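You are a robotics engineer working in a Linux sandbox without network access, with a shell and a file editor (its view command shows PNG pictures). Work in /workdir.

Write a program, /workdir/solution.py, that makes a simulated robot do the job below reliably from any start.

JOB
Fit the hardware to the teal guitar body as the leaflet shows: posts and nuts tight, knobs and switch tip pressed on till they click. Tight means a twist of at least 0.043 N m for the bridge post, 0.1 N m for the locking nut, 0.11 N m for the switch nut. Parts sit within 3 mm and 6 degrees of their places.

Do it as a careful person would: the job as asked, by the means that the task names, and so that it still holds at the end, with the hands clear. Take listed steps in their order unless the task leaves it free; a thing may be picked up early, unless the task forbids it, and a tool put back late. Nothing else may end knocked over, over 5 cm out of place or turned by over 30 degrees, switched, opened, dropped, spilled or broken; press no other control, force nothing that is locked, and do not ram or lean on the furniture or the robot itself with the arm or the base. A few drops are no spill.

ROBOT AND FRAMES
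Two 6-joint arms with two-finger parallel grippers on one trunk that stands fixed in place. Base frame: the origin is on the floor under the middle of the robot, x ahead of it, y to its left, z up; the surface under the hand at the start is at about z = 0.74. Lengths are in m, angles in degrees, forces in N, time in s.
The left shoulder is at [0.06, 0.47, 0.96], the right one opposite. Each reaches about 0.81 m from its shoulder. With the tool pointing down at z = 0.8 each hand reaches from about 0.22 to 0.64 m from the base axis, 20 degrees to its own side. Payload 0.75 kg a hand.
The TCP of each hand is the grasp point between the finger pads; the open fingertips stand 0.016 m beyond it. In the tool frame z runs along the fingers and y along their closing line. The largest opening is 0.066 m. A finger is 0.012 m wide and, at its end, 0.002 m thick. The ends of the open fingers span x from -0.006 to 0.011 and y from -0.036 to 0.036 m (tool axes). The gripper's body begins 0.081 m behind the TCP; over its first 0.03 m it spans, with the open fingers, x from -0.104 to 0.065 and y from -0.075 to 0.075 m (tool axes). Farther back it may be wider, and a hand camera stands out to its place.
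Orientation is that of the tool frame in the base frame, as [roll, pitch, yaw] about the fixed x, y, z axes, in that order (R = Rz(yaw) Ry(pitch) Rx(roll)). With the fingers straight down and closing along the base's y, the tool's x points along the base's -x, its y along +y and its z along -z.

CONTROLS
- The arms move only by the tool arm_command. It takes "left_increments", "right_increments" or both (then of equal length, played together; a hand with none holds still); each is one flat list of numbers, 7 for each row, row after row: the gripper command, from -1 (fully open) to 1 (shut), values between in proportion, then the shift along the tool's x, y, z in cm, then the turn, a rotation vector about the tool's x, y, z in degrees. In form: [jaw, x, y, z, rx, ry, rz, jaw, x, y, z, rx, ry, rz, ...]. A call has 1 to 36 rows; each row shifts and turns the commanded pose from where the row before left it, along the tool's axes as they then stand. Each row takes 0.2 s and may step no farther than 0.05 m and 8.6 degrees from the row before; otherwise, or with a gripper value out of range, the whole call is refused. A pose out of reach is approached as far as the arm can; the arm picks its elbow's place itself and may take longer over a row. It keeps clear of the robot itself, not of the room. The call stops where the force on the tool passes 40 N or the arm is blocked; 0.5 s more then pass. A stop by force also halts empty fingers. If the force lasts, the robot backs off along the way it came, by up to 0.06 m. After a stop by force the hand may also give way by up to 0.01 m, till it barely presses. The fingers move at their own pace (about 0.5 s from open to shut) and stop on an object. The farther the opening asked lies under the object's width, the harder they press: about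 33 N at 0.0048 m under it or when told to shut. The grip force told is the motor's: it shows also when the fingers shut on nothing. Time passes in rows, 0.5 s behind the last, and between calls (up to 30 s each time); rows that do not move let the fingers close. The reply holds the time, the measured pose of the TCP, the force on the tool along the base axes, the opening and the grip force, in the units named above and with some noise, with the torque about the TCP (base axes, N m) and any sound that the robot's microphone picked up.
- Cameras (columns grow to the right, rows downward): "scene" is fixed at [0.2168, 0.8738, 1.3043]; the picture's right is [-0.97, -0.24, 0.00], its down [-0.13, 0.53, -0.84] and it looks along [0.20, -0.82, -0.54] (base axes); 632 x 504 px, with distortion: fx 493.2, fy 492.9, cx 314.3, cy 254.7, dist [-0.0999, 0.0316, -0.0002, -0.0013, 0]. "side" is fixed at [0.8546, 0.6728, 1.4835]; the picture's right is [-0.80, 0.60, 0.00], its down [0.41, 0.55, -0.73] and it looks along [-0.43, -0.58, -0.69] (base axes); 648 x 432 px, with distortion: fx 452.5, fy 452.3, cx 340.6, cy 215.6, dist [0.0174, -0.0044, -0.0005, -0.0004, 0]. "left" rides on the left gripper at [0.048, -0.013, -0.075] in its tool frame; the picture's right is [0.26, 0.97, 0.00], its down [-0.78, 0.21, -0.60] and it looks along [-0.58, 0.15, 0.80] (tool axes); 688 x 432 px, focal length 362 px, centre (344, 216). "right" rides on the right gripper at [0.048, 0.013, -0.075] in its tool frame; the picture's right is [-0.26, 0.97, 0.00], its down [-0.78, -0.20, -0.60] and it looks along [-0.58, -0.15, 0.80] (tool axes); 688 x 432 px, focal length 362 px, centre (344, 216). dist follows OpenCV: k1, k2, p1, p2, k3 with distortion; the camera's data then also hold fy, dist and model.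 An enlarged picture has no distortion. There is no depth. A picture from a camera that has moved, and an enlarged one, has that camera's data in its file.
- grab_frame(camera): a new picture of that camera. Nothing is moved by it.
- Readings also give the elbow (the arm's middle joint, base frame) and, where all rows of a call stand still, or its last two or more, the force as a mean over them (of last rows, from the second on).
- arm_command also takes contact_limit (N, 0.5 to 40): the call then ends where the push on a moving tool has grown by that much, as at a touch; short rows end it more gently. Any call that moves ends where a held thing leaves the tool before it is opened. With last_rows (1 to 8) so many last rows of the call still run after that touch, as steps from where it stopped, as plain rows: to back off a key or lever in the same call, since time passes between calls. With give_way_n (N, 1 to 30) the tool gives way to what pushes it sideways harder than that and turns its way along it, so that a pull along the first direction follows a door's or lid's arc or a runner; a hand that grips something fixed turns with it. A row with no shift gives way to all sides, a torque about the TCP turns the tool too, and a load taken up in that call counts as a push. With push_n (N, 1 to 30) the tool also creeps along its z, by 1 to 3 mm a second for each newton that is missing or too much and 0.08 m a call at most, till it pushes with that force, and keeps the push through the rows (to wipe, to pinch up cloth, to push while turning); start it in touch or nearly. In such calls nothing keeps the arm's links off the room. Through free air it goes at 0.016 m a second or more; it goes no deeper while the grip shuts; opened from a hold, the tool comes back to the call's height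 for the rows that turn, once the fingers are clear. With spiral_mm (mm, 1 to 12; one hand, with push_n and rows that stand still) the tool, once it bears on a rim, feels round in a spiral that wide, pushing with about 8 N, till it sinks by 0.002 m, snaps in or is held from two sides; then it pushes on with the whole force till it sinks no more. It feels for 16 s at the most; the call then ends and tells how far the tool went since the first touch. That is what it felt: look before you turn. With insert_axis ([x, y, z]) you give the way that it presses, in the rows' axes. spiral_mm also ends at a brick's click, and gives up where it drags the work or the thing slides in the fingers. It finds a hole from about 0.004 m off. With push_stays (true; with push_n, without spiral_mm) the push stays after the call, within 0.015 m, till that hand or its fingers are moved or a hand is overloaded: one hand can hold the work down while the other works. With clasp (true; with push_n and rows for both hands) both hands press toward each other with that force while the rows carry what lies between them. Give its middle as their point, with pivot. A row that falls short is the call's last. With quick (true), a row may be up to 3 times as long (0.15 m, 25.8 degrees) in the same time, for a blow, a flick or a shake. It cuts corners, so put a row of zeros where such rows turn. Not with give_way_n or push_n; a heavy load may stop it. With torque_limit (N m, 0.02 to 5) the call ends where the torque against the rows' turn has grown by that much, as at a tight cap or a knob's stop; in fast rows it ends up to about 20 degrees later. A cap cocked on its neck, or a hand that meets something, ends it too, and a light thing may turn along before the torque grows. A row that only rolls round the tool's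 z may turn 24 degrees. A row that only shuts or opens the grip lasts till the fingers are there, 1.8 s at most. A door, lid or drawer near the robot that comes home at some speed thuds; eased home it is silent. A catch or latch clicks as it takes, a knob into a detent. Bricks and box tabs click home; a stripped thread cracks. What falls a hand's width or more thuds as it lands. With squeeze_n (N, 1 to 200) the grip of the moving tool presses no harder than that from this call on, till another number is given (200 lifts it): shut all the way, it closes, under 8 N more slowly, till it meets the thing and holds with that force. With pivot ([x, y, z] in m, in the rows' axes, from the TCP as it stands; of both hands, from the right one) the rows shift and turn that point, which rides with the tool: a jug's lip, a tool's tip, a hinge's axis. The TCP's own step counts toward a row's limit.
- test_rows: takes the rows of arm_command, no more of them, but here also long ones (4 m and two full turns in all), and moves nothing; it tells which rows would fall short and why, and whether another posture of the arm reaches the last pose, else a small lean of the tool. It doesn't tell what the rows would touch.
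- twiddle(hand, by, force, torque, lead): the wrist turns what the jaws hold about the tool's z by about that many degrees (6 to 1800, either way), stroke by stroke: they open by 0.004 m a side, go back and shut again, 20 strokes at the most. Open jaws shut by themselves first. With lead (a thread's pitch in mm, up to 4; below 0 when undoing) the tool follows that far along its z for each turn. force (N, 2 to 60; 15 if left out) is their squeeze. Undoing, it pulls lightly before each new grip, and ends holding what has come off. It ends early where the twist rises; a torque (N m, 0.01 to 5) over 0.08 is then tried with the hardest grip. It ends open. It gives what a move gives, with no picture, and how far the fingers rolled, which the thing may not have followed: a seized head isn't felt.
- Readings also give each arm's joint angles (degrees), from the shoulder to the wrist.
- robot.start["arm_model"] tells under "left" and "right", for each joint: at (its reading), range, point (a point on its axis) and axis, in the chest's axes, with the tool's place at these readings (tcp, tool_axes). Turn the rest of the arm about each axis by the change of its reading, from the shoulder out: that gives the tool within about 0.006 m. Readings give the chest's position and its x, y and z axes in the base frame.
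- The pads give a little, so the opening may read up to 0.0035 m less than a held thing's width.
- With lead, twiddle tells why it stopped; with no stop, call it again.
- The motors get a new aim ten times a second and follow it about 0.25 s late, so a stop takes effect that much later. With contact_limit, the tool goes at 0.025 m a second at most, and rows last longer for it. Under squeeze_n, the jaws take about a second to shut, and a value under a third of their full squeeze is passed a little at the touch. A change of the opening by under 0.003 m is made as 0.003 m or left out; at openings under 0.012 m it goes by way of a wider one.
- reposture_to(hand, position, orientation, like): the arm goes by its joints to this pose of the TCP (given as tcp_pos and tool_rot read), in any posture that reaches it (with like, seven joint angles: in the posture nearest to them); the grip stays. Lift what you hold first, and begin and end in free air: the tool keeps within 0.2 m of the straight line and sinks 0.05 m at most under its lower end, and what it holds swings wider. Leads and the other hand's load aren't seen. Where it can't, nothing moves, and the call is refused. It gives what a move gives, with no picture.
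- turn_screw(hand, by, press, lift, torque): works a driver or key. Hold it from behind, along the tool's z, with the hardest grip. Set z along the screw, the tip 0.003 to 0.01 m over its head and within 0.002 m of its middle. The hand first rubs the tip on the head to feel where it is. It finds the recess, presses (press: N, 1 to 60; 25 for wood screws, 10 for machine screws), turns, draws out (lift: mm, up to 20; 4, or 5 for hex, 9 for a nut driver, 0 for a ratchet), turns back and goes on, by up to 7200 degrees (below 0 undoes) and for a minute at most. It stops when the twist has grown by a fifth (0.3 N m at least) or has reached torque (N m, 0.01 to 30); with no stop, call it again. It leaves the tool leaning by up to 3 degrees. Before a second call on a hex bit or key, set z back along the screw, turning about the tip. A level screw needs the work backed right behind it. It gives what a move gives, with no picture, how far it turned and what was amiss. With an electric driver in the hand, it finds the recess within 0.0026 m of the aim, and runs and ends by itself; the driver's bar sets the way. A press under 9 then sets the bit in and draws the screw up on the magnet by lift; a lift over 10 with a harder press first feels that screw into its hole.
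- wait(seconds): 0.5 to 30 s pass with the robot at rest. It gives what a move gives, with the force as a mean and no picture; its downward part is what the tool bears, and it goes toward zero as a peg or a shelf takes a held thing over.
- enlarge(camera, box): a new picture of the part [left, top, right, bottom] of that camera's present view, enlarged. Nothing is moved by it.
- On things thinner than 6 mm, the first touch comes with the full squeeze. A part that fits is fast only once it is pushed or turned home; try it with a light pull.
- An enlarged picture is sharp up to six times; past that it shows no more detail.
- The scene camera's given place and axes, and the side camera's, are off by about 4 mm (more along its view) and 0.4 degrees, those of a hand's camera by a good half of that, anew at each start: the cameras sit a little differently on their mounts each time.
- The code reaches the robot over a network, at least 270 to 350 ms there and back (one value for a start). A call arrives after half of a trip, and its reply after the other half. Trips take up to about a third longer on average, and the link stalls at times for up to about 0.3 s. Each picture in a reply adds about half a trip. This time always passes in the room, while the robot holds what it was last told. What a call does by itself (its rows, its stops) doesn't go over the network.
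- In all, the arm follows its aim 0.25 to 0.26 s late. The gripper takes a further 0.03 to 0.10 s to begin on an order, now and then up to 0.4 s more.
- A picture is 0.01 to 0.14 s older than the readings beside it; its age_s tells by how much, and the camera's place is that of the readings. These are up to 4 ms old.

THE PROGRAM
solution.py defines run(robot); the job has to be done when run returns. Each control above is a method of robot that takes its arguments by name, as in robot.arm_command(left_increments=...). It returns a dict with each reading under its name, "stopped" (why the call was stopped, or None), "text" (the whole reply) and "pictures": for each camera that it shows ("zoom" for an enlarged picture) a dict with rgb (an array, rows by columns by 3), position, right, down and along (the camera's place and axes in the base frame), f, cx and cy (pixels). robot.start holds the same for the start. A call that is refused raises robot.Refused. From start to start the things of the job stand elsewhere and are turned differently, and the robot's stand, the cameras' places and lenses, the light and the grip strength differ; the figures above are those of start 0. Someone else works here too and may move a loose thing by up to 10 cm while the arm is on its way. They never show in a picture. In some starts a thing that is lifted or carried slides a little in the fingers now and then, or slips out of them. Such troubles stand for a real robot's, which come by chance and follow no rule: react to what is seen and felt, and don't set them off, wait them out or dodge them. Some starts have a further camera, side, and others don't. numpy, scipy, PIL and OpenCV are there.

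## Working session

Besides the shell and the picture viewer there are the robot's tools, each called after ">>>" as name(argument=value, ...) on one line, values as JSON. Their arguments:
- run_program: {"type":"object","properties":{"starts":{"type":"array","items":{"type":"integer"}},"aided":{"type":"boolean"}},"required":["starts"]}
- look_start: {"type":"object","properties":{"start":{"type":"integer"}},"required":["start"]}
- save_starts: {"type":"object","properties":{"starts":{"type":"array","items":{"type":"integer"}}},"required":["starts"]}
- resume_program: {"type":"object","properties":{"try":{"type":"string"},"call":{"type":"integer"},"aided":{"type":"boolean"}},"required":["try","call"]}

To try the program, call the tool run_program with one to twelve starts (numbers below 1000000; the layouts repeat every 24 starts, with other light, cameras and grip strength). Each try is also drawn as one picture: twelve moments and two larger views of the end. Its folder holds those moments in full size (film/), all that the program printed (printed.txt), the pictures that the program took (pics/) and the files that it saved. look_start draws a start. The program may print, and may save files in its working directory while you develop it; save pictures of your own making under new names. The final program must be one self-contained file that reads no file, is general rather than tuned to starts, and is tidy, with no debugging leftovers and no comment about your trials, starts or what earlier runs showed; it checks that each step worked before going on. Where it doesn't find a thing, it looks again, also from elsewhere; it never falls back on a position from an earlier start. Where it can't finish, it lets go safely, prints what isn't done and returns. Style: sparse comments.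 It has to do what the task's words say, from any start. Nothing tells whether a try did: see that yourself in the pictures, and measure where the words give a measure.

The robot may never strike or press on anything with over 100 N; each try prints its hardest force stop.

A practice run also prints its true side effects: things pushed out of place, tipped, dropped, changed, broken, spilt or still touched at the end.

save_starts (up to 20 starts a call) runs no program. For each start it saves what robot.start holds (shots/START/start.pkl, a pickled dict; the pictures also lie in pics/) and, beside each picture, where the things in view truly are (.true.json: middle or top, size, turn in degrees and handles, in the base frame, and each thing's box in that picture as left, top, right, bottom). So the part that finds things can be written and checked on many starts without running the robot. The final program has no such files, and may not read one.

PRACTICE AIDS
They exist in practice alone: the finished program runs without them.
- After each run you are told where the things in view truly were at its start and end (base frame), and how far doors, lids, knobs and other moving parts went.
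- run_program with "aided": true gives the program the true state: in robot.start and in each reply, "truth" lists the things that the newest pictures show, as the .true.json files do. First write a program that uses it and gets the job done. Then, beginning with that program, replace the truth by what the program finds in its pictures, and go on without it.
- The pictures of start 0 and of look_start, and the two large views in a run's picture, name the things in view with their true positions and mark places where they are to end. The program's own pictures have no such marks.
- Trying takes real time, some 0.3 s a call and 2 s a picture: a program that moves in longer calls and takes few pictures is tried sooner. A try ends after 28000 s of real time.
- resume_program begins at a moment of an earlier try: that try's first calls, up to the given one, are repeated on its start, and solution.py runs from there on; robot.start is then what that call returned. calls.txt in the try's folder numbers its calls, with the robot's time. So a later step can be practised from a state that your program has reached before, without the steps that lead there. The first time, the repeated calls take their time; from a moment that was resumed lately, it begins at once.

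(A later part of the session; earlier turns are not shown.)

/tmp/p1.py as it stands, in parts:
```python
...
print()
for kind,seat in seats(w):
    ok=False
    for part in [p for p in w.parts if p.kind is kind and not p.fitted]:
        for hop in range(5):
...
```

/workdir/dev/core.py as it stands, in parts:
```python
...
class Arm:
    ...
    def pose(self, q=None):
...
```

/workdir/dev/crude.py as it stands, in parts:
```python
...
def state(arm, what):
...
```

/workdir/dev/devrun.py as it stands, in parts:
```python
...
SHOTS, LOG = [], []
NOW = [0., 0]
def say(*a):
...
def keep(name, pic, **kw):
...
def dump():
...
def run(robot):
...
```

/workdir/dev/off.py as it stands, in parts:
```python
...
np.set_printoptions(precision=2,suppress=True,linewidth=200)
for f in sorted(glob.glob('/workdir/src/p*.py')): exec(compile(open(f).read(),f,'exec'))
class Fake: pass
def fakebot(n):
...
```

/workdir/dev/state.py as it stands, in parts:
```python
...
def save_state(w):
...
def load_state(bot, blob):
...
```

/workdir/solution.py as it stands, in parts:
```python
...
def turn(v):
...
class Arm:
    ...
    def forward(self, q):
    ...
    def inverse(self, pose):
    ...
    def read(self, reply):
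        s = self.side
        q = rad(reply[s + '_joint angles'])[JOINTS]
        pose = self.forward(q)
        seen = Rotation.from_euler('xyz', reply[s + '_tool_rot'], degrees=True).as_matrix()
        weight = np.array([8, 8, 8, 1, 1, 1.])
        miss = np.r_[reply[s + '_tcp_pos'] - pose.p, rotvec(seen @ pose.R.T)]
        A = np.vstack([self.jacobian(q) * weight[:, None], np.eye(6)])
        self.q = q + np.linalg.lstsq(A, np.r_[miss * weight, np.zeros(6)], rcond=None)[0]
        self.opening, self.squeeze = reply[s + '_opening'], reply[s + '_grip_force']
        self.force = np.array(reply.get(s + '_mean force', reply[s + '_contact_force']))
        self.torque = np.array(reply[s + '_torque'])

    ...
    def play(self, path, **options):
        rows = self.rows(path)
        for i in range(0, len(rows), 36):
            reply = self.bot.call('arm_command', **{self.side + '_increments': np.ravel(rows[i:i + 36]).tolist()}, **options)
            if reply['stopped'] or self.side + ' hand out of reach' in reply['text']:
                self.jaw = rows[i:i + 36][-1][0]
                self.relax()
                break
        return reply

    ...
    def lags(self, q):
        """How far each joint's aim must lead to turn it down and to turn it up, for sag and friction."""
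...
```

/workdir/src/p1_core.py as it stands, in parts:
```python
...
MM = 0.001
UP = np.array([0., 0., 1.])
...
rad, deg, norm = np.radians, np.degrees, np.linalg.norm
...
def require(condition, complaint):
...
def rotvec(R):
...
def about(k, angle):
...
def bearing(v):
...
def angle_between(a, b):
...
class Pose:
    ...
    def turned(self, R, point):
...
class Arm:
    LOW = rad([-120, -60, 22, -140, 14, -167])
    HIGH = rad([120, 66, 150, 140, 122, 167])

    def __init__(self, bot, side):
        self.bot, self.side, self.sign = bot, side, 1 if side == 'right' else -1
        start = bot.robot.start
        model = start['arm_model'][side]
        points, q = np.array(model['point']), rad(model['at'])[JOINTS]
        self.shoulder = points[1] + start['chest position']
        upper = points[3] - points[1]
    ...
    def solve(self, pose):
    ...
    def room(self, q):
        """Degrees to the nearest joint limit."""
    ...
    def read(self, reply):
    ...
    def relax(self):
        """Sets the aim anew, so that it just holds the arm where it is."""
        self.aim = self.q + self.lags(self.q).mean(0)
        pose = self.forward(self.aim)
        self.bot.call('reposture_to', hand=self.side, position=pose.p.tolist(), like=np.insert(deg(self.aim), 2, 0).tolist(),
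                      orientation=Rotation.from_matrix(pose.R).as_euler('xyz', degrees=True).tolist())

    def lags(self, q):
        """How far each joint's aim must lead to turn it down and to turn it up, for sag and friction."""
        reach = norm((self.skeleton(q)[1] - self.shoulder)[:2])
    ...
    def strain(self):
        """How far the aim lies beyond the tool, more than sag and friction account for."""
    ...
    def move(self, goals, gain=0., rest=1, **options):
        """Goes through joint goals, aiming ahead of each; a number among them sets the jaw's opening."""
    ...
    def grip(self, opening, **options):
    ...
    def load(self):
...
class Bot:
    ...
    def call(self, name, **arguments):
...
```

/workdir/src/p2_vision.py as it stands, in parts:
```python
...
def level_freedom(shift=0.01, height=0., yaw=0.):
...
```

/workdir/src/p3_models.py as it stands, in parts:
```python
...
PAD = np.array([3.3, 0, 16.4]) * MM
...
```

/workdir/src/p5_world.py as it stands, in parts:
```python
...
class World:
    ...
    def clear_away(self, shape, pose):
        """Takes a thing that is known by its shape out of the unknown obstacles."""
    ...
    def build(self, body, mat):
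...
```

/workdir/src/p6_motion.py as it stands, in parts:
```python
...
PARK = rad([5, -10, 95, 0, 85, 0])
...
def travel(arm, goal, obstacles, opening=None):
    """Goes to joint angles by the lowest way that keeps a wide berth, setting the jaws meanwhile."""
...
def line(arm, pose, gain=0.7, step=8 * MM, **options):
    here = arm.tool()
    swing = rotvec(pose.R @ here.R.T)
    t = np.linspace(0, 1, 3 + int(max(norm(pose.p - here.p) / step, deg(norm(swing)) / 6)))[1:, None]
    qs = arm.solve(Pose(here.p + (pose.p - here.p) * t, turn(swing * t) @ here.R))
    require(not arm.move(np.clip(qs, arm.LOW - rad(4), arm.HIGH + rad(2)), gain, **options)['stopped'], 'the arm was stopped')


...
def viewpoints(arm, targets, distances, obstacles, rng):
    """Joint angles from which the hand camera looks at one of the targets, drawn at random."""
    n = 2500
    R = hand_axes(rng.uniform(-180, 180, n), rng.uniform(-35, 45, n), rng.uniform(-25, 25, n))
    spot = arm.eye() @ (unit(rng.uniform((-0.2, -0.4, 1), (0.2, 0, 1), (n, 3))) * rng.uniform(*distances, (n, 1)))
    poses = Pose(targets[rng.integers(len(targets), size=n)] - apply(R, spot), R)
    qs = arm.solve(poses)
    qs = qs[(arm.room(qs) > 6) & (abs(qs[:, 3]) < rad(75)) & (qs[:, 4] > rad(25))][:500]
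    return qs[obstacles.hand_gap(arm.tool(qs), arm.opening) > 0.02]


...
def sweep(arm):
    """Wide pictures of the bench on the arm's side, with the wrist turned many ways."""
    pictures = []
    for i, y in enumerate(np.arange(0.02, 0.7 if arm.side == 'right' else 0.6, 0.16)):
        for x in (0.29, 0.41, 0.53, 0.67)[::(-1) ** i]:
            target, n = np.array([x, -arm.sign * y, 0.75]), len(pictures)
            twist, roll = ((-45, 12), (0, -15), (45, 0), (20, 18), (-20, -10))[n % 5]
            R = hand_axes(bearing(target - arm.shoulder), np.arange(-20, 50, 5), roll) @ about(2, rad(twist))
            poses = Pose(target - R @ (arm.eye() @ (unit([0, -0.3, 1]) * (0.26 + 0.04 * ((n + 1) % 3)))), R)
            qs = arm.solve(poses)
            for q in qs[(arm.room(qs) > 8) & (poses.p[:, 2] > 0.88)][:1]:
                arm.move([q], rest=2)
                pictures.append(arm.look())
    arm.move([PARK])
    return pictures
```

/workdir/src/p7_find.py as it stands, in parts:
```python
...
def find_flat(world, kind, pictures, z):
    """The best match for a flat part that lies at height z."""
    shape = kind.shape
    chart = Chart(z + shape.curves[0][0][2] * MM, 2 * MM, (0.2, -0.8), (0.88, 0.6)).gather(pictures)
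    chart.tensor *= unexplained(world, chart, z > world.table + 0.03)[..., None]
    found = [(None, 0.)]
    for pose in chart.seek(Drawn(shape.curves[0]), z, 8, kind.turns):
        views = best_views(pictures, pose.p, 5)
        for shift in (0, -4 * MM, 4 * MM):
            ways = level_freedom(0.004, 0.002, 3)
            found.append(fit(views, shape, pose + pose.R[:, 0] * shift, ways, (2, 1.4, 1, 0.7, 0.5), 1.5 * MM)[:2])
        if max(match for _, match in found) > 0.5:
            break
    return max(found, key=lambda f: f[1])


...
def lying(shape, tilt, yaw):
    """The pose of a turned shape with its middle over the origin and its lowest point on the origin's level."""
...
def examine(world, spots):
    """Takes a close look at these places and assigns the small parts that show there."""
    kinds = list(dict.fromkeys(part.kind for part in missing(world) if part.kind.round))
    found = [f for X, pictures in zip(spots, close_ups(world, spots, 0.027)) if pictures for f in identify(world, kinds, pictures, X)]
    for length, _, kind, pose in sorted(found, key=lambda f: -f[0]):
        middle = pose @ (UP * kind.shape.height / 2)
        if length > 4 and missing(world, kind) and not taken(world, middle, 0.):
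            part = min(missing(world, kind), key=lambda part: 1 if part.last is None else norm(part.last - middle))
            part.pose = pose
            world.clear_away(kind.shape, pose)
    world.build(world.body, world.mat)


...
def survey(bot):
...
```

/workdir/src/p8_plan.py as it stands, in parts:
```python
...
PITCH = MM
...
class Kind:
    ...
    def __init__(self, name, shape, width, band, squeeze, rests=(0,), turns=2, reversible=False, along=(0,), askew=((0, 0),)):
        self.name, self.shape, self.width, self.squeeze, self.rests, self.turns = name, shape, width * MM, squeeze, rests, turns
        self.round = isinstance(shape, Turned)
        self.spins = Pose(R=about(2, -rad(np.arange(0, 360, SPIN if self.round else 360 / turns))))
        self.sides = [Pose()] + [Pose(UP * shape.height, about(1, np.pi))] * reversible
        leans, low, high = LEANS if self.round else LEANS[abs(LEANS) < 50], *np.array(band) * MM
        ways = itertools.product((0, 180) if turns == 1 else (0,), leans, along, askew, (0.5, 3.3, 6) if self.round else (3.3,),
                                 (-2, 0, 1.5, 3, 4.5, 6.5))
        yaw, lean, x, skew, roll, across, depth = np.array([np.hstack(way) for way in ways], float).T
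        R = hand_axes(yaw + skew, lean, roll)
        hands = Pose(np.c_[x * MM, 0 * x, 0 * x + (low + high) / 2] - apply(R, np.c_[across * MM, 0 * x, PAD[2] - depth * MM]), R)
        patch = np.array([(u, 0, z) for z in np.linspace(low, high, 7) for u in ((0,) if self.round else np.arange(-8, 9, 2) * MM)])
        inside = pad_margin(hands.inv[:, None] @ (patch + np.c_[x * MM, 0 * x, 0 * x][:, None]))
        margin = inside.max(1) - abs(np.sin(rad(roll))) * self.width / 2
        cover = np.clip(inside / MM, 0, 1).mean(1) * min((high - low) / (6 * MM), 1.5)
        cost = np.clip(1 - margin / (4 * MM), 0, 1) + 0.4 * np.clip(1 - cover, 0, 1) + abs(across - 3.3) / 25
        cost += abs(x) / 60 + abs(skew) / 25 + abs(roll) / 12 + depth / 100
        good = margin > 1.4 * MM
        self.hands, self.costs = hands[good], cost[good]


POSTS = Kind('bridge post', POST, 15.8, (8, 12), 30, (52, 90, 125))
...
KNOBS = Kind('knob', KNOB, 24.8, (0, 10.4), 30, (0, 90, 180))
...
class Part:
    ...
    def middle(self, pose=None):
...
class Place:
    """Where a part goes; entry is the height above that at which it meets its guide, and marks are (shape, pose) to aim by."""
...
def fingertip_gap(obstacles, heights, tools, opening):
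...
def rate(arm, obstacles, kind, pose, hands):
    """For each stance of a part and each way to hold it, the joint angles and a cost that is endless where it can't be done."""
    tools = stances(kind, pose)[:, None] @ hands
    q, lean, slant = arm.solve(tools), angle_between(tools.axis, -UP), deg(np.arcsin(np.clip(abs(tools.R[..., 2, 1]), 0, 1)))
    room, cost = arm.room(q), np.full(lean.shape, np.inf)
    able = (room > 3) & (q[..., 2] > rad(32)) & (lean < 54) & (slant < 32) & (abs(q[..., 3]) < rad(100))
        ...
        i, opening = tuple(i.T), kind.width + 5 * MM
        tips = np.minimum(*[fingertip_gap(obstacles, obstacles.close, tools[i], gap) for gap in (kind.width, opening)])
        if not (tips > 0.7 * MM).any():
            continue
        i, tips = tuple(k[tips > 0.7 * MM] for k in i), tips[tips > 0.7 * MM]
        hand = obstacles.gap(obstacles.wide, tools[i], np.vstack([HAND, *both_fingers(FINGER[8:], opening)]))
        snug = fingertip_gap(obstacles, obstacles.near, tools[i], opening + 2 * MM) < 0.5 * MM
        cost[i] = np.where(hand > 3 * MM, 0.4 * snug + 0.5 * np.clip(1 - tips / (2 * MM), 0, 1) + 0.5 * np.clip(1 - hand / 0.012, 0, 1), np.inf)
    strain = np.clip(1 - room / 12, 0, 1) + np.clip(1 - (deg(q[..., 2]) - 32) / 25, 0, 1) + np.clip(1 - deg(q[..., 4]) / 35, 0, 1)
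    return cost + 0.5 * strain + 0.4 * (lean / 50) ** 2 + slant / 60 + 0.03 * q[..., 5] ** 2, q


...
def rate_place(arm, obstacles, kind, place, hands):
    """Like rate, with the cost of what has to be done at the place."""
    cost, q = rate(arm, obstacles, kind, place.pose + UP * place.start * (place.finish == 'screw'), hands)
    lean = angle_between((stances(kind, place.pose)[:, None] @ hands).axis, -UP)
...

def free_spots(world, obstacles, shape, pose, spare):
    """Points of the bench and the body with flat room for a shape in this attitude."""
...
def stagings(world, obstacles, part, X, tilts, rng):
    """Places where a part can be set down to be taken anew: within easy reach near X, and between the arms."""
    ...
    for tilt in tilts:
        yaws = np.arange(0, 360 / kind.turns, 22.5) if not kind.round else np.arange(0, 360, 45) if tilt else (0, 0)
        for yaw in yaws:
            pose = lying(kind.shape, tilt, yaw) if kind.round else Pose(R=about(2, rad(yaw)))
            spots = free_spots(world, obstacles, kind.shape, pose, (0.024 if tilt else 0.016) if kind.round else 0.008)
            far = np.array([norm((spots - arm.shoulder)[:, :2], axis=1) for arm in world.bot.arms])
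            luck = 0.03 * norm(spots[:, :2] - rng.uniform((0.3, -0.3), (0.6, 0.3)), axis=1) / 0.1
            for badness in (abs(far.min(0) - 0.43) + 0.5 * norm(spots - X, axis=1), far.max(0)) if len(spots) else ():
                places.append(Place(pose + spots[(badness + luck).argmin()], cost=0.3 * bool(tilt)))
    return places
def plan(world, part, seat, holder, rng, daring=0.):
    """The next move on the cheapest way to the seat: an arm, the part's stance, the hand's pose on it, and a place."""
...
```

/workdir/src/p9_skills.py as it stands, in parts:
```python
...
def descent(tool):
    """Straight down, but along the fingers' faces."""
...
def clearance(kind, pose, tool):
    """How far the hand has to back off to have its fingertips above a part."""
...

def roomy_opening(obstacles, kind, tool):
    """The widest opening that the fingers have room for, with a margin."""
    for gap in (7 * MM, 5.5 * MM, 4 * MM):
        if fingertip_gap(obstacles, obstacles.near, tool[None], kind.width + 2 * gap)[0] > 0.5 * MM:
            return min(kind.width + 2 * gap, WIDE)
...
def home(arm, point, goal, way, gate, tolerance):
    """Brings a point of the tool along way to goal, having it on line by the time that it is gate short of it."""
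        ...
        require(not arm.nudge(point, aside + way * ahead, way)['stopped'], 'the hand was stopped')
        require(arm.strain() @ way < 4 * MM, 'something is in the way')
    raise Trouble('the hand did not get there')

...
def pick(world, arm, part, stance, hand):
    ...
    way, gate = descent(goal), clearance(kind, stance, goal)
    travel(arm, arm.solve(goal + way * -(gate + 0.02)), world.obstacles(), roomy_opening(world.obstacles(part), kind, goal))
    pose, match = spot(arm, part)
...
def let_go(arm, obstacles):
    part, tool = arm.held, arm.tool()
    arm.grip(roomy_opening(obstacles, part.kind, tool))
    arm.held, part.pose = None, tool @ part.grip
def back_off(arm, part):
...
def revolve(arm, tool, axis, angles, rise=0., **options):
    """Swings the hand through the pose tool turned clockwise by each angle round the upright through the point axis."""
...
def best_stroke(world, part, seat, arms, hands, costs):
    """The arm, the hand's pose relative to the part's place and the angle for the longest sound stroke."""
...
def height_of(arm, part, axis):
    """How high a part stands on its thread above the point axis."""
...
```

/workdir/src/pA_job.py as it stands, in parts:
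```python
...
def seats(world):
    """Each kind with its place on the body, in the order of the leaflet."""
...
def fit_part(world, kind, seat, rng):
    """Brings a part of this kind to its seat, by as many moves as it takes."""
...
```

```bash
cd /workdir; python - <<'E'
import re
def sub(f,a,b,n=1):
    s=open(f).read(); assert s.count(a)>=1,(f,a); open(f,'w').write(s.replace(a,b) if n==0 else s.replace(a,b,n))
sub('src/p1_core.py',"""    LOW = rad([-120, -60, 22, -140, 14, -167])
    HIGH = rad([120, 66, 150, 140, 122, 167])""","""    LOW = rad([-120, -60, 22, -140, 12, -169])
    HIGH = rad([120, 70.5, 150, 140, 122, 169])""")
sub('src/p1_core.py',"""        self.bot.call('reposture_to', hand=self.side, position=pose.p.tolist(), like=np.insert(deg(self.aim), 2, 0).tolist(),
                      orientation=Rotation.from_matrix(pose.R).as_euler('xyz', degrees=True).tolist())""",
"""        try:
            self.bot.call('reposture_to', hand=self.side, position=pose.p.tolist(), like=np.insert(deg(self.aim), 2, 0).tolist(),
                          orientation=Rotation.from_matrix(pose.R).as_euler('xyz', degrees=True).tolist())
        except self.bot.robot.Refused as refusal:
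            print(refusal)""")
sub('src/p6_motion.py',"np.clip(qs, arm.LOW - rad(4), arm.HIGH + rad(2))","np.clip(qs, arm.LOW - rad(4), arm.HIGH - rad(1))")
sub('src/p6_motion.py',"qs[(arm.room(qs) > 6)","qs[(arm.room(qs) > 8)")
sub('src/p6_motion.py',"qs[(arm.room(qs) > 8) & (poses","qs[(arm.room(qs) > 11) & (poses")
sub('src/p8_plan.py',"(-2, 0, 1.5, 3, 4.5, 6.5))","(-2, -0.5, 0.8, 2, 3.2, 4.6, 6.5))")
sub('src/p8_plan.py',"""        if not (tips > 0.7 * MM).any():
            continue
        i, tips = tuple(k[tips > 0.7 * MM] for k in i), tips[tips > 0.7 * MM]""","""        if tips.max() <= -0.3 * MM:
            continue
        i, tips = tuple(k[tips > -0.3 * MM] for k in i), tips[tips > -0.3 * MM]""")
sub('src/p8_plan.py',"0.5 * np.clip(1 - tips / (2 * MM), 0, 1)","np.clip(1 - tips / (2 * MM), 0, 2) ** 2")
sub('src/p8_plan.py',"np.clip(1 - room / 12, 0, 1)","np.clip(1.25 - room / 12, 0, 1)")
sub('src/p7_find.py',"ways = level_freedom(0.004, 0.002, 3)","ways = level_freedom(0.004, 0.0004, 3)")
sub('src/p7_find.py',"""            part.pose = pose
            world.clear_away(kind.shape, pose)
    world""","""            part.pose = pose + UP * max(world.table - (pose @ kind.shape.corners)[:, 2].min(), 0)
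            world.clear_away(kind.shape, pose)
    world""")
sub('src/p9_skills.py',"""def roomy_opening(obstacles, kind, tool):
    \"\"\"The widest opening that the fingers have room for, with a margin.\"\"\"
    for gap in (7 * MM, 5.5 * MM, 4 * MM):
        if fingertip_gap(obstacles, obstacles.near, tool[None], kind.width + 2 * gap)[0] > 0.5 * MM:""","""def roomy_opening(obstacles, kind, tools):
    \"\"\"The widest opening that the fingers have room for in all these poses, with a margin.\"\"\"
    snug = min(fingertip_gap(obstacles, obstacles.close, tools, kind.width).min() - 0.3 * MM, 0.5 * MM)
    for gap in (7 * MM, 5.5 * MM, 4 * MM):
        if fingertip_gap(obstacles, obstacles.near, tools, kind.width + 2 * gap).min() > snug:""")
sub('src/p9_skills.py',"roomy_opening(world.obstacles(part), kind, goal)","roomy_opening(world.obstacles(part), kind, goal[None])")
sub('src/p9_skills.py',"roomy_opening(obstacles, part.kind, tool))","roomy_opening(obstacles, part.kind, tool[None]))")
sub('src/p9_skills.py',"""        require(arm.strain() @ way < 4 * MM, 'something is in the way')
""","""        if arm.strain() @ way > 2.5 * MM and (goal - arm.tool() @ point) @ way < 2 * MM:
            return
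        require(arm.strain() @ way < 5 * MM, 'something is in the way')
""")
E
cat > dev/x3.py <<'E'

def fingerprint(start):
    return tuple(np.round(start['pictures']['scene']['position'], 3).tolist())
def shape_name(s):
    if isinstance(s, Above): return (shape_name(s.shape), s.z / MM)
    return next((k for k, v in globals().items() if v is s), None)
TAG = ['']
def brief(r):
    if isinstance(r, Pose): return 'P%s tilt %.1f yaw %.1f' % (np.round(r.p / MM, 1), angle_between(r.axis, UP), bearing(r.R[:, 0]))
    if isinstance(r, Place): return 'Place(%s)' % brief(r.pose)
    if isinstance(r, Arm): return r.side
    if isinstance(r, (tuple, list)): return '(' + ', '.join(brief(x) for x in r) + ')'
    if isinstance(r, np.ndarray) and r.ndim: return str(np.round(r / MM, 2))
    if isinstance(r, (float, np.floating)): return '%.4g' % r
    return str(r)
def trace(name, extra=None):
    f = globals()[name]
    def g(*a, **k):
        TAG.append(name); t = NOW[0]
        try:
            r = f(*a, **k)
            say('  ' * (len(TAG) - 2) + name, '%.0fs' % (NOW[0] - t), '' if r is None else brief(r), extra(*a) if extra else '')
            return r
        except Trouble as e:
            say('  ' * (len(TAG) - 2) + name, 'TROUBLE', e); raise
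        finally: TAG.pop()
    globals()[name] = g
def instrument():
    look, fit0, nudge = Arm.look, fit, Arm.nudge
    def look2(self, *a, **k):
        p = look(self, *a, **k); p.idx = len(SHOTS); keep(TAG[-1], p, fits=[]); return p
    Arm.look = look2
    def fit2(pictures, shape, *a, **k):
        r = fit0(pictures, shape, *a, **k)
        if len(pictures) == 1 and hasattr(pictures[0], 'idx'):
            SHOTS[pictures[0].idx]['fits'].append((shape_name(shape), r[0].p, r[0].R, r[1], r[2], a[0].p, a[0].R))
        return r
    globals()['fit'] = fit2
    def nudge2(self, point, shift, *a, **k):
        p = self.tool() @ point; r = nudge(self, point, shift, *a, **k)
        say('          nudge', shift / MM, 'got', (self.tool() @ point - p) / MM, 'strain', self.strain() / MM, 'F', self.force); return r
    Arm.nudge = nudge2
    hand = lambda arm: 'q%s open %.1f sq %.0f' % (np.round(deg(arm.q)), arm.opening / MM, arm.squeeze)
    trace('spot', lambda arm, part, *a: 's%d was %s' % (len(SHOTS) - 1, brief(part.pose)))
    trace('check_load', lambda arm: 's%d grip %s axis %s %s' % (len(SHOTS) - 1, (arm.held.grip.p - PAD) / MM, arm.held.grip.axis, hand(arm)))
    trace('aim_by', lambda *a: 's%d' % (len(SHOTS) - 1))
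    trace('home', lambda arm, point, goal, *a: 'miss %s' % ((goal - arm.tool() @ point) / MM))
    trace('set_yaw', lambda arm, pose, *a: 'miss %s turn %s' % ((pose.p - arm.tool().p) / MM, deg(rotvec(pose.R @ arm.tool().R.T))))
    trace('height_of', lambda *a: 's%d' % (len(SHOTS) - 1))
    trace('travel', lambda arm, *a: arm.side + ' ' + hand(arm))
    trace('plan', lambda w, part, *a: part.kind.name)
    for n in 'sink put press start_thread pick set_down fit_part recover search examine best_stroke screw let_go'.split(): trace(n)
def screw(world, arm, part, seat):
    kind, axis = part.kind, seat.pose.p
    height = part.pose.p[2] - axis[2]
    back_off(arm, part)
    arm, hand, arc = best_stroke(world, part, seat, world.bot.arms, kind.hands, kind.costs)
    obstacles, angles = world.obstacles(part), np.arange(7.5, arc + 1, 7.5)
    goal = hand + (axis + UP * height)
    opening = roomy_opening(obstacles, kind, goal.turned(about(2, -rad(angles)), axis) + UP * (4 * MM - height))
    way, gate = descent(goal), clearance(kind, part.pose, goal)
    travel(arm, arm.solve(goal + way * -(gate + 0.015)), world.obstacles(), opening)
    total, stops, tests = 0, 0, [15, 22, 33, 33]
    for stroke in range(40):
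        seen, match = height_of(arm, part, axis)
        if match > 0.4: height = np.clip(seen, max(height - 1.5 * MM, -1 * MM), height + MM) if stroke else seen
        part.pose = seat.pose + UP * height
        goal = hand + (axis + UP * height)
        home(arm, PAD, goal @ PAD, way, gate, 1.5 * MM)
        tool, testing = arm.tool(), stops >= 2 or total > 360 * 9
        if testing:
            sq = tests.pop(0)
            arm.grip(0., squeeze_n=sq)
            for a in range(0, min(arc, 105), 15):
                revolve(arm, tool, axis, np.array([a + 7.5, a + 15]), PITCH * a / 360)
                say('      test', sq, a + 15, 'lag', deg(arm.aim - arm.q), 'tq %.3f %.3f' % (arm.torque @ arm.tool().axis, arm.torque[2]), arm.force, 'open %.1f sq %.0f' % (arm.opening / MM, arm.squeeze))
        else:
            arm.grip(0., squeeze_n=15)
            say('      gripped', (arm.tool() @ PAD - tool @ PAD) / MM, 'open %.1f sq %.0f' % (arm.opening / MM, arm.squeeze))
            r = revolve(arm, tool, axis, angles, torque_limit=0.05)
            stops = stops + 1 if r['stopped'] else 0
        done = -deg(rotvec(arm.tool().R @ tool.R.T)[2]); done += 360 * (done < -20); total += done
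        say('      stroke', stroke, 'h %.2f done %.0f total %.0f' % (height / MM, done, total), 'lag', deg(arm.aim - arm.q), 'tq %.3f' % (arm.torque @ arm.tool().axis), arm.force, 'at', (arm.tool() @ PAD - axis) / MM)
        arm.grip(opening)
        if not tests: break
        back = np.r_[done, np.arange(done, 0, -7.5), 0]
        revolve(arm, goal, axis, back, 4 * MM)
    part.fitted = True
    back_off(arm, part)
def park(world):
    for arm in world.bot.arms: travel(arm, PARK, world.obstacles())
def main(robot):
    bot = Bot(robot); key = fingerprint(robot.start); n, tasks = TASKS[key]
    if n in STATES:
        world = load_state(bot, base64.b64decode(STATES[n]))
        if 'resume' in tasks:
            for arm, jaw, aim, bias in zip(bot.arms, *[world.saved[k] for k in ('jaw', 'aim', 'bias')]): arm.jaw, arm.aim, arm.bias = jaw, aim, bias
        else:
            for arm in bot.arms: arm.relax(); arm.move([PARK])
    else:
        world = survey(bot); open('state.bin', 'wb').write(save_state(world))
        for p in world.parts: say(p.kind.name, None if p.pose is None else (p.middle() / MM, round(angle_between(p.pose.axis, UP))))
    instrument(); rng = np.random.default_rng(0); t0 = NOW[0]
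    call0 = Bot.call
    def limited(self, name, **kw):
        if NOW[0] > LIMIT: raise TimeoutError
        return call0(self, name, **kw)
    Bot.call = limited
    for kind, seat in seats(world):
        name = [k for k, v in globals().items() if v is kind][0]
        if tasks.count(name):
            tasks.remove(name); say('=====', name)
            try: fit_part(world, kind, seat, rng)
            except Trouble as e: say('GAVE UP', e); break
            open('state_%d.bin' % NOW[1], 'wb').write(save_state(world)); dump()
    park(world)
E
cat > dev/mk.py <<'E'
# usage: mk.py LIMIT driver.py 7:POSTS,POSTS 16:KNOBS ...
import sys,pickle,base64,os,subprocess,numpy as np
T={};S={}
for a in sys.argv[3:]:
    n,t=a.split(':')[:2]; n=int(n); st=pickle.load(open('/workdir/shots/%d/start.pkl'%n,'rb'))
    T[tuple(np.round(st['pictures']['scene']['position'],3).tolist())]=(n,t.split(','))
    f=a.split(':')[2] if a.count(':')>1 else '/workdir/states/%d.bin'%n
    if os.path.exists(f): S[n]=base64.b64encode(open(f,'rb').read()).decode()
open('/tmp/tasks.py','w').write('\nLIMIT=%s\nTASKS=%r\nSTATES=%r\n'%(sys.argv[1],T,S))
subprocess.run(['/workdir/dev/build.sh','dev/state.py',*sys.argv[2].split(','),'/tmp/tasks.py'])
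E
sed -i "s/, {k: v for k, v in r.items/, {k: v for k, v in r.items/" dev/devrun.py
OMP_NUM_THREADS=1 python /tmp/m1.py runs/022_start7 > /tmp/o7 2>&1 & OMP_NUM_THREADS=1 python /tmp/m1.py runs/022_start16 > /tmp/o16 2>&1; wait; paste /tmp/o7 /tmp/o16
OMP_NUM_THREADS=1 python /tmp/p1.py 7 > /tmp/o7 2>&1 & OMP_NUM_THREADS=1 python /tmp/p1.py 16 > /tmp/o16 2>&1; wait; cat /tmp/o7 /tmp/o16 | grep -E "post|nut|washer|tip|NO|stroke"
```

```text
miss 0.1637891342842269 82	miss 0.24034345160194825 82
batch 13	batch 13
batch 3	37.32211995124817
batch 3	finger guard (array([ 606.57, -303.99,  755.33]), 0)
34.63295793533325	pickup ring (array([ 328.62, -276.41,  743.82]), 0)
finger guard (array([ 638.64, -366.37,  755.32]), 0)	pickup ring (array([ 488.18, -283.42,  743.93]), 0)
pickup ring (array([ 544.86, -365.7 ,  743.33]), 0)	pickup (array([ 398.22, -242.29,  752.74]), 0)
pickup ring (array([ 520.97, -260.75,  742.52]), 0)	pickup (array([ 518.93, -399.8 ,  752.41]), 0)
pickup (array([ 340.55, -336.6 ,  751.96]), 0)	tailpiece (array([ 344.85, -440.22,  747.02]), 0)
pickup (array([ 352.83, -240.55,  751.67]), 0)	bridge (array([ 689.76, -334.21,  744.26]), 0)
tailpiece (array([ 482.57, -416.01,  747.1 ]), 0)	bridge post (array([615.78, 436.33, 756.71]), 90)
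bridge (array([ 387.75, -414.33,  743.73]), 0)	bridge post (array([674.93, 348.49, 747.72]), 90)
bridge post (array([381.74, 378.66, 757.68]), 89)	spacer (array([382.59, 324.52, 754.12]), 0)
bridge post (array([570.82, 378.04, 758.17]), 89)	spacer (array([345.07, 392.87, 754.54]), 2)
spacer (array([651.55, 320.15, 744.46]), 0)	locking nut (array([326.7 , 429.36, 745.91]), 1)
spacer (array([360.29, 335.22, 754.14]), 0)	locking nut (array([325.65, 303.26, 746.13]), 2)
locking nut (array([745.9 , 247.55, 746.51]), 1)	knob (array([433.07, 392.9 , 757.13]), 0)
locking nut (array([569.86, 441.56, 756.77]), 0)	knob (array([588.88, 306.89, 756.32]), 0)
knob (array([456.3 , 355.37, 757.71]), 0)	knob (array([599.33, 357.81, 756.28]), 0)
knob (array([687.87, 393.55, 747.63]), 0)	knob (array([304.03, 390.91, 747.27]), 1)
knob (array([309.04, 322.24, 747.22]), 1)	switch tip (array([673.77, 297.85, 744.52]), 89)
knob (array([635.83, 364.  , 754.24]), 38)	switch washer (array([485.78, 312.81, 758.37]), 0)
switch tip (array([460.41, 448.88, 755.39]), 87)	switch nut (array([543.77, 312.24, 760.47]), 0)
switch washer (array([482.83, 311.28, 758.88]), 0)	
switch nut (array([540.83, 310.86, 760.98]), 0)	
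bridge post 716; spacer 824; locking nut 830; knob 838; switch tip 836; switch washer 654; switch nut 758; tailpiece 455; bridge 455; pickup 273; pickup ring 455; finger guard 656; 
bridge post    left from [382. 379. 758.] tilt 89 lean 36 -> [439. 404. 751.] lean 0 arc  cost 3.57 2.2s
bridge post    left from [448. 404. 758.] tilt 52 lean 37 -> SEAT lean 15 arc 45 cost 1.58 0.2s
    stroke left 120 lean 15 0.1s
bridge post    left from [571. 378. 758.] tilt 89 lean 14 -> [518. 402. 751.] lean 23 arc  cost 3.20 2.0s
bridge post    left from [512. 396. 758.] tilt 52 lean 44 -> SEAT lean 8 arc 180 cost 1.03 0.3s
    stroke left 300 lean 0 0.2s
locking nut    left from [746. 248. 747.] tilt 1 lean 46 -> [332.   0. 740.] lean 45 arc  cost 3.57 1.3s
locking nut    left from [332.   0. 746.] tilt 0 lean 0 -> SEAT lean 0 arc 225 cost 0.57 0.5s
    stroke left 300 lean 0 0.1s
locking nut    left from [570. 442. 757.] tilt 0 lean 0 -> SEAT lean 0 arc 225 cost 0.42 0.5s
    stroke left 300 lean 0 0.2s
switch washer at [482.83 311.28 758.88] NO PLAN 1.2s
switch nut     left from [541. 311. 761.] tilt 0 lean 0 -> [332.   0. 740.] lean 0 arc  cost 2.64 2.0s
switch nut     right from [332.   0. 743.] tilt 180 lean 8 -> SEAT lean 8 arc 45 cost 1.39 0.7s
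    stroke right 150 lean 15 0.2s
switch tip     left from [460. 449. 755.] tilt 87 lean 42 -> [328.   0. 740.] lean 45 arc  cost 2.67 1.3s
switch tip     right from [328.   0. 748.] tilt 0 lean 15 -> SEAT lean 15 arc  cost 0.31 0.5s
bridge post 716; spacer 824; locking nut 830; knob 838; switch tip 836; switch washer 654; switch nut 758; tailpiece 455; bridge 455; pickup 273; pickup ring 455; finger guard 656; 
bridge post    left from [616. 436. 757.] tilt 90 lean 22 -> [522. 402. 751.] lean 16 arc  cost 3.56 1.6s
bridge post    left from [516. 396. 758.] tilt 52 lean 37 -> SEAT lean 15 arc 45 cost 1.61 0.2s
    stroke left 120 lean 15 0.1s
bridge post    left from [675. 348. 748.] tilt 90 lean 23 -> [522. 402. 751.] lean 16 arc  cost 2.95 1.7s
bridge post    left from [516. 396. 758.] tilt 52 lean 44 -> SEAT lean 8 arc 180 cost 1.03 0.3s
    stroke left 300 lean 0 0.2s
locking nut    left from [327. 429. 746.] tilt 1 lean 1 -> SEAT lean 0 arc 225 cost 0.84 0.4s
    stroke left 285 lean 0 0.1s
locking nut    left from [326. 303. 746.] tilt 2 lean 2 -> SEAT lean 0 arc 225 cost 0.53 0.5s
    stroke left 300 lean 7 0.2s
bridge at [ 689.76 -334.21  744.26] NO PLAN 0.0s
switch washer at [485.78 312.81 758.37] NO PLAN 1.6s
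switch nut     left from [544. 312. 760.] tilt 0 lean 0 -> [332.   0. 740.] lean 0 arc  cost 2.76 3.3s
switch nut     right from [332.   0. 743.] tilt 180 lean 8 -> SEAT lean 8 arc 30 cost 1.52 1.0s
    stroke right 135 lean 15 0.2s
switch tip     left from [674. 298. 745.] tilt 89 lean 39 -> [328.   0. 740.] lean 52 arc  cost 5.20 2.3s
switch tip     right from [328.   0. 748.] tilt 0 lean 15 -> SEAT lean 15 arc  cost 0.31 0.5s
```

```bash
cd /workdir; cat > /tmp/p2.py <<'E'
exec(open('/workdir/dev/off.py').read())
b=fakebot(7); w=load_state(b,open('/workdir/states/7.bin','rb').read())
part=w.parts[-2]; kind=part.kind; ob=w.obstacles(part); seat=[s for k,s in seats(w) if k is kind][0]
st=stagings(w,ob,part,part.pose.p,[0],np.random.default_rng(0))
for name,pose in [('here',part.pose),('seat',seat.pose)]+[('st',p.pose) for p in st]:
    for arm in b.arms:
        c,q=rate(arm,ob,kind,pose,kind.hands); g=np.isfinite(c.min(0)); print(name,pose.p/MM,arm.side,g.sum(),c.min(),np.unique(np.round(angle_between(kind.hands.axis[g],-UP))))
E
OMP_NUM_THREADS=1 python /tmp/p2.py
```

```text
here [482.83 311.28 757.98] left 378 0.0003979084243864182 [  0.   7.   8.  15.  22.  23.  30.  38.  45. 135. 142. 150. 158. 165. 172. 180.]
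here [482.83 311.28 757.98] right 0 inf []
seat [ 560.61 -136.27  789.1 ] left 0 inf []
seat [ 560.61 -136.27  789.1 ] right 4 1.9765056302686668 [  7.   8. 172.]
st [456.  200.  789.1] left 10 1.3027852123336043 [  0.   7.   8. 172. 180.]
st [456.  200.  789.1] right 0 inf []
st [416.  -32.  789.1] left 4 2.453374553164339 [  7.   8. 172.]
st [416.  -32.  789.1] right 10 1.3900728836189882 [  0.   7.   8. 172. 180.]
st [456.  200.  789.1] left 10 1.3027852123336043 [  0.   7.   8. 172. 180.]
st [456.  200.  789.1] right 0 inf []
st [416.  -32.  789.1] left 4 2.453374553164339 [  7.   8. 172.]
st [416.  -32.  789.1] right 10 1.3900728836189882 [  0.   7.   8. 172. 180.]
```

```bash
cd /workdir; cat > dev/sub.py <<'E'
def sub(f,a,b,n=1):
    f=f if '/' in f else [g for g in __import__('glob').glob('/workdir/src/p*.py') if g.split('/')[-1].startswith(f)][0]
    s=open(f).read(); assert s.count(a)>=1,(f,a); assert n==0 or s.count(a)==1,('many',f,a); open(f,'w').write(s.replace(a,b))
E
python - <<'E'
exec(open('dev/sub.py').read())
sub('p8',"place.pose + UP * place.start * (place.finish == 'screw'), hands)","place.pose + UP * (place.start if place.finish == 'screw' else 0.6 * MM), hands)")
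E
sed -i 's/^for kind,seat in seats(w):/for kind,seat in seats(w):/; s/    for part in \[p for p in w.parts if p.kind is kind and not p.fitted\]:/    for part in [p for p in w.parts if p.kind is kind and not p.fitted]:\n        if len(sys.argv)>2 and kind.name not in sys.argv[2:]: break/' /tmp/p1.py; cp /tmp/p1.py dev/plantest.py
OMP_NUM_THREADS=1 python /tmp/p1.py 7 "switch washer" | grep washer;  OMP_NUM_THREADS=1 python /tmp/p1.py 16 "switch washer" | grep washer
```

```text
bridge post 716; spacer 824; locking nut 830; knob 838; switch tip 836; switch washer 654; switch nut 758; tailpiece 455; bridge 455; pickup 273; pickup ring 455; finger guard 656; 
switch washer at [482.83 311.28 758.88] NO PLAN 1.2s
bridge post 716; spacer 824; locking nut 830; knob 838; switch tip 836; switch washer 654; switch nut 758; tailpiece 455; bridge 455; pickup 273; pickup ring 455; finger guard 656; 
switch washer at [485.78 312.81 758.37] NO PLAN 2.0s
```

```bash
cd /workdir; cat > /tmp/p2.py <<'E'
exec(open('/workdir/dev/off.py').read())
b=fakebot(7); w=load_state(b,open('/workdir/states/7.bin','rb').read())
for k,s in seats(w):
    if k is WASHERS: break
    p=[p for p in w.parts if p.kind is k and not p.fitted][0]; p.pose=s.pose; p.fitted=True
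part=w.parts[-2]; kind=part.kind; ob=w.obstacles(part); seat=[s for k,s in seats(w) if k is kind][0]
st=stagings(w,ob,part,part.pose.p,[0],np.random.default_rng(0))
for name,pose in [('here',part.pose),('seat',seat.pose)]+[('st',p.pose) for p in st]:
    for arm in b.arms:
        c,q=rate_place(arm,ob,kind,Place(pose),kind.hands); g=np.isfinite(c.min(0)); print(name,pose.p/MM,arm.side,g.sum(),c.min(),np.unique(np.round(angle_between(kind.hands.axis[g],-UP))))
print(plan(w,part,seat,None,np.random.default_rng(0)))
E
OMP_NUM_THREADS=1 python /tmp/p2.py
```

```text
here [482.83 311.28 757.98] left 388 0.0003979084243864181 [  0.   7.   8.  15.  22.  23.  30.  38.  45.  52. 128. 135. 142. 150. 158. 165. 172. 180.]
here [482.83 311.28 757.98] right 0 inf []
seat [ 560.61 -136.27  789.1 ] left 0 inf []
seat [ 560.61 -136.27  789.1 ] right 16 1.3087901818730658 [  7.   8.  15.  22.  23. 158. 165. 172.]
st [456.  200.  789.1] left 22 0.4228029554442611 [  0.   7.   8.  15.  22.  23. 158. 165. 172. 180.]
st [456.  200.  789.1] right 0 inf []
st [ 340.  -168.   740.1] left 0 inf []
st [ 340.  -168.   740.1] right 22 0.4226590783405941 [  0.   7.   8.  15.  22.  23. 158. 165. 172. 180.]
st [456.  200.  789.1] left 22 0.4228029554442611 [  0.   7.   8.  15.  22.  23. 158. 165. 172. 180.]
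st [456.  200.  789.1] right 0 inf []
st [ 340.  -168.   740.1] left 0 inf []
st [ 340.  -168.   740.1] right 22 0.4226590783405941 [  0.   7.   8.  15.  22.  23. 158. 165. 172. 180.]
None
```

```bash
cd /workdir; python - <<'E'
exec(open('dev/sub.py').read())
sub('p8',"""        yaws = np.arange(0, 360 / kind.turns, 22.5) if not kind.round else np.arange(0, 360, 45) if tilt else (0, 0)
        for yaw in yaws:
            pose = lying(kind.shape, tilt, yaw) if kind.round else Pose(R=about(2, rad(yaw)))
            spots = free_spots(world, obstacles, kind.shape, pose, (0.024 if tilt else 0.016) if kind.round else 0.008)
""","""        ways = [(yaw, 0.024) for yaw in range(0, 360, 45)] if tilt else [(0, spare) for spare in (0.016, 0.01, 0.004)]
        for yaw, spare in ways if kind.round else [(yaw, 0.008) for yaw in np.arange(0, 360 / kind.turns, 22.5)]:
            pose = lying(kind.shape, tilt, yaw) if kind.round else Pose(R=about(2, rad(yaw)))
            spots = free_spots(world, obstacles, kind.shape, pose, spare)
""")
sub('p8',"cost=0.3 * bool(tilt)))","cost=0.3 * bool(tilt) + 0.001 / spare))")
E
OMP_NUM_THREADS=1 python /tmp/p2.py | tail -n 9; OMP_NUM_THREADS=1 python /tmp/p1.py 16 "switch washer" | grep washer
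```

```text
st [448.  208.  789.1] left 22 0.4227768022311644 [  0.   7.   8.  15.  22.  23. 158. 165. 172. 180.]
st [448.  208.  789.1] right 0 inf []
st [332.    0.  740.1] left 22 0.46945305333883347 [  0.   7.   8.  15.  22.  23. 158. 165. 172. 180.]
st [332.    0.  740.1] right 22 0.44261975866586745 [  0.   7.   8.  15.  22.  23. 158. 165. 172. 180.]
st [500.   344.   749.98] left 22 0.42523053600593974 [  0.   7.   8.  15.  22.  23. 158. 165. 172. 180.]
st [500.   344.   749.98] right 0 inf []
st [328.    0.  740.1] left 22 0.46957616942922625 [  0.   7.   8.  15.  22.  23. 158. 165. 172. 180.]
st [328.    0.  740.1] right 22 0.4320341227658442 [  0.   7.   8.  15.  22.  23. 158. 165. 172. 180.]
(<__main__.Arm object at 0x7ffb8782fe00>, <__main__.Pose object at 0x7ffb86f82ed0>, <__main__.Pose object at 0x7ffb86f82630>, <__main__.Place object at 0x7ffb86f65050>, np.float64(6.10141306448589))
bridge post 716; spacer 824; locking nut 830; knob 838; switch tip 836; switch washer 654; switch nut 758; tailpiece 455; bridge 455; pickup 273; pickup ring 455; finger guard 656; 
switch washer  left from [486. 313. 758.] tilt 0 lean 0 -> [332.   0. 740.] lean 0 arc  cost 6.18 1.9s
switch washer  right from [332.   0. 741.] tilt 180 lean 8 -> SEAT lean 8 arc  cost 4.17 1.8s
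```

```bash
cd /workdir; cat > dev/dry.py <<'E'
# kinematic dry run of solution.py: dry.py START
import sys,os,pickle,numpy as np
os.makedirs('/tmp/dry%s'%sys.argv[1],exist_ok=True); os.chdir('/tmp/dry%s'%sys.argv[1])
exec(compile(open('/workdir/solution.py').read(),'/workdir/solution.py','exec'))
class Robot:
    class Refused(Exception): pass
    def __init__(s,n):
        s.start=pickle.load(open('/workdir/shots/%d/start.pkl'%n,'rb')); s.t=0; s.b=Bot(s); s.open={'left':.066,'right':.066}
        s.cmd={a.side:a.forward(a.q) for a in s.b.arms}
    def settle(s,a):
        aim=a.inverse(s.cmd[a.side]); d,u=a.lags(a.q); a.q=aim-np.clip(aim-a.q,d,u)
    def reply(s,stopped=None,text=''):
        r=dict(clock=s.t,stopped=stopped,text=text)
        for a in s.b.arms:
            P=a.forward(a.q); k=a.side+'_'
            r.update({k+'joint angles':np.insert(deg(a.q),2,0),k+'tool_rot':Rotation.from_matrix(P.R).as_euler('xyz',degrees=True),k+'tcp_pos':P.p,k+'opening':s.open[a.side],k+'grip_force':0,k+'contact_force':[0,0,0],k+'torque':[0,0,0]})
        return r
    def arm_command(s,**k):
        for a in s.b.arms:
            for row in np.reshape(k.get(a.side+'_increments',[]),(-1,7)):
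                s.cmd[a.side]=s.cmd[a.side]@Pose(row[1:4]/100,turn(rad(row[4:]))); s.settle(a); s.t+=.2
                s.open[a.side]=(1-row[0])/2*.066 or CUR[0].width
        s.t+=.9; return s.reply('torque' if 'torque_limit' in k and np.random.rand()<.3 else None,'heard: snap')
    def reposture_to(s,hand,position,orientation,like):
        s.cmd[hand]=Pose(position,Rotation.from_euler('xyz',orientation,degrees=True).as_matrix()); s.settle(getattr(s.b,hand)); s.t+=1.2; return s.reply()
    def pic(s,camera):
        a=getattr(s.b,camera); P=a.forward(a.q)@a.lens; s.t+=.55
        return dict(rgb=np.random.randint(100,110,(432,688,3)).astype(np.uint8),position=P.p,right=P.R[:,0],down=P.R[:,1],along=P.R[:,2],f=1000,cx=344,cy=216)
    def grab_frame(s,camera): return dict(pictures={camera:s.pic(camera)})
    def enlarge(s,camera,box): return dict(pictures={'zoom':s.pic(camera)})
CUR=[None]; plan0=plan; fit00=fit
def plan(w,part,*a): CUR[0]=part.kind; return plan0(w,part,*a)
def fit(p,shape,pose,*a,**k): fit00(p,shape,pose,*a,**k); return pose,.8,1.
def slide(p,shape,pose,*a): return 1,pose
st0=start_thread
def start_thread(w,arm,*a): st0(w,arm,*a); return True
run(Robot(int(sys.argv[1])))
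E
A=POSTS,POSTS,SPACERS,SPACERS,TAILPIECES,NUTS,NUTS,BRIDGES,PICKUPS,PICKUPS,RINGS,RINGS,GUARDS,WASHERS,SWITCH_NUTS,KNOBS,KNOBS,KNOBS,KNOBS,TIPS
python dev/mk.py 9000 dev/x3.py 7:$A; time OMP_NUM_THREADS=1 python dev/dry.py 7; grep -v nudge /tmp/dry7/out.txt | cut -c1-220 | head -70; tail -n 12 /tmp/dry7/out.txt
```

```text
2113 solution.py
the hand did not get there; trying again
the hand did not get there; trying again
the hand did not get there; trying again
the hand did not get there; trying again
the hand did not get there; trying again
the hand did not get there; trying again
the hand did not get there; trying again
the hand did not get there; trying again
[2 4s]    >> arm_command heard: snap
[4 8s]    >> arm_command heard: snap
[4 8s] ===== POSTS
[4 8s]   plan 0s (left, P[372.5 372.7 757.5] tilt 88.8 yaw 32.9, P[-8.5  0.  20.7] tilt 127.5 yaw 180.0, Place(P[439.3 404.  751.4] tilt 52.0 yaw 0.0), 3.651) bridge post
[5 11s]    >> arm_command heard: snap
[5 11s]     travel 3s  left q[  3.  34. 101.  21.  77.  27.] open 29.8 sq 0
[6 11s]     spot 0s (P[372.5 372.7 757.5] tilt 88.8 yaw 32.9, 0.8) s0 was P[372.5 372.7 757.5] tilt 88.8 yaw 32.9
[7 13s]    >> arm_command heard: snap
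[7 13s]     set_yaw 2s  miss [ 0.25 -0.01  0.07] turn [-0.   -0.04 -0.  ]
[8 15s]    >> arm_command heard: snap
[9 16s]    >> arm_command heard: snap
[10 18s]    >> arm_command heard: snap
[11 19s]    >> arm_command heard: snap
[11 19s]     home 6s  miss [-0.02  0.08 -0.13]
[12 20s]    >> arm_command heard: snap
[13 22s]    >> arm_command heard: snap
[14 22s]     check_load 0s 0.8 s1 grip [ 7.81 -0.    3.04] axis [-0.79 -0.   -0.62] q[  3.  35. 100.  21.  77.  27.] open 15.8 sq 0
[14 22s]   pick 15s  
[15 27s]    >> arm_command heard: snap
[15 27s]         travel 4s  left q[  9.  27. 109.  -1.  44.  12.] open 15.8 sq 0
[15 27s]       aim_by 4s [0. 0. 0.] s1
[16 27s]       check_load 0s 0.8 s2 grip [7.81 0.   3.04] axis [-0.79 -0.   -0.62] q[  9.  27. 109.  -1.  44.  12.] open 15.8 sq 0
[17 29s]    >> arm_command heard: snap
[17 29s]       set_yaw 2s  miss [ 0. -0.  0.] turn [-0. -0.  0.]
[18 30s]    >> arm_command heard: snap
[19 31s]    >> arm_command heard: snap
[19 31s]       home 3s  miss [-0.01 -0.03 -0.06]
[20 33s]    >> arm_command heard: snap
[20 33s]       sink 1s 6.714e-06 
[20 33s]     put 10s [0. 0. 0.] 
[21 34s]    >> arm_command heard: snap
[21 34s]     let_go 1s  
[22 37s]    >> arm_command heard: snap
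[23 37s]     spot 0s (P[439.3 404.  751.4] tilt 52.0 yaw 0.0, 0.8) s3 was P[439.3 404.  751.4] tilt 52.0 yaw 0.0
[23 37s]   set_down 14s  
[23 37s]   plan 0s (left, P[439.3 404.  751.4] tilt 52.0 yaw 0.0, P[-0.2  0.  23.6] tilt 165.0 yaw 180.0, Place(P[523.1  73.  784.1] tilt 0.0 yaw -0.4), 1.585) bridge post
[24 40s]    >> arm_command heard: snap
[24 40s]     travel 4s  left q[ 7. 49. 72.  4. 96.  8.] open 29.8 sq 0
[25 40s]     spot 0s (P[439.3 404.  751.4] tilt 52.0 yaw 0.0, 0.8) s4 was P[439.3 404.  751.4] tilt 52.0 yaw 0.0
[26 43s]    >> arm_command heard: snap
[26 43s]     set_yaw 2s  miss [ 0.    0.04 -0.  ] turn [ 0.01 -0.   -0.01]
[27 44s]    >> arm_command heard: snap
[28 46s]    >> arm_command heard: snap
[29 48s]    >> arm_command heard: snap
[30 49s]    >> arm_command heard: snap
[30 49s]     home 6s  miss [ 0.02  0.08 -0.02]
[31 50s]    >> arm_command heard: snap
[32 52s]    >> arm_command heard: snap
[33 52s]     check_load 0s 0.8 s5 grip [ 2.56 -0.    6.46] axis [-0.26  0.   -0.97] q[ 7. 49. 72.  4. 96.  8.] open 15.8 sq 0
[33 52s]   pick 15s  
[34 57s]    >> arm_command heard: snap
[34 57s]         travel 5s  left q[ 45.  58.  41. -14.  74.  64.] open 15.8 sq 0
[35 57s]       aim_by 5s [0. 0. 0.] s6
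[36 57s]       check_load 0s 0.8 s7 grip [ 2.56 -0.    6.46] axis [-0.26 -0.   -0.97] q[ 45.  58.  41. -14.  74.  64.] open 15.8 sq 0
[37 60s]    >> arm_command heard: snap
[37 60s]       set_yaw 3s  miss [ 0. -0.  0.] turn [-0. -0.  0.]
[38 61s]    >> arm_command heard: snap
[39 62s]    >> arm_command heard: snap
[39 62s]       home 3s  miss [ 0.02  0.   -0.02]
[40 64s]    >> arm_command heard: snap
[41 65s]    >> arm_command heard: snap
[41 65s]       sink 3s -0.0002151 
[41 65s]     put 13s [0. 0. 0.] 
[42 70s]    >> arm_command heard: snap
[43 71s]    >> arm_command heard: snap
[44 72s]     start_thread 7s True 
[45 73s]    >> arm_command heard: snap
[45 73s]     let_go 1s  
[46 77s]    >> arm_command heard: snap
[46 77s]       best_stroke 0s (left, P[-0.5 -0.1 24.8] tilt 165.0 yaw -165.0, 120) 
[597 1113s]           nudge [ 0.01 -0.39 -0.88] got [0. 0. 0.] strain [0. 0. 0.] F [0 0 0]
[597 1113s]       home TROUBLE the hand did not get there
[597 1113s]     put TROUBLE the hand did not get there
[597 1113s]   set_down TROUBLE the hand did not get there
[599 1117s]    >> arm_command heard: snap
[599 1117s]   recover 4s  
[599 1117s] fit_part TROUBLE the locking nut is not fitted
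[599 1117s] GAVE UP the locking nut is not fitted
[600 1122s]    >> arm_command heard: snap
[600 1122s] travel 6s  left q[  5. -10.  95.   0.  85.   0.] open 15.8 sq 0
[601 1124s]    >> arm_command heard: snap
[601 1124s] travel 2s  right q[  5. -10.  95.  -0.  85.   0.] open 32.0 sq 0
real	0m32.041s
user	0m31.543s
sys	0m0.605s
```

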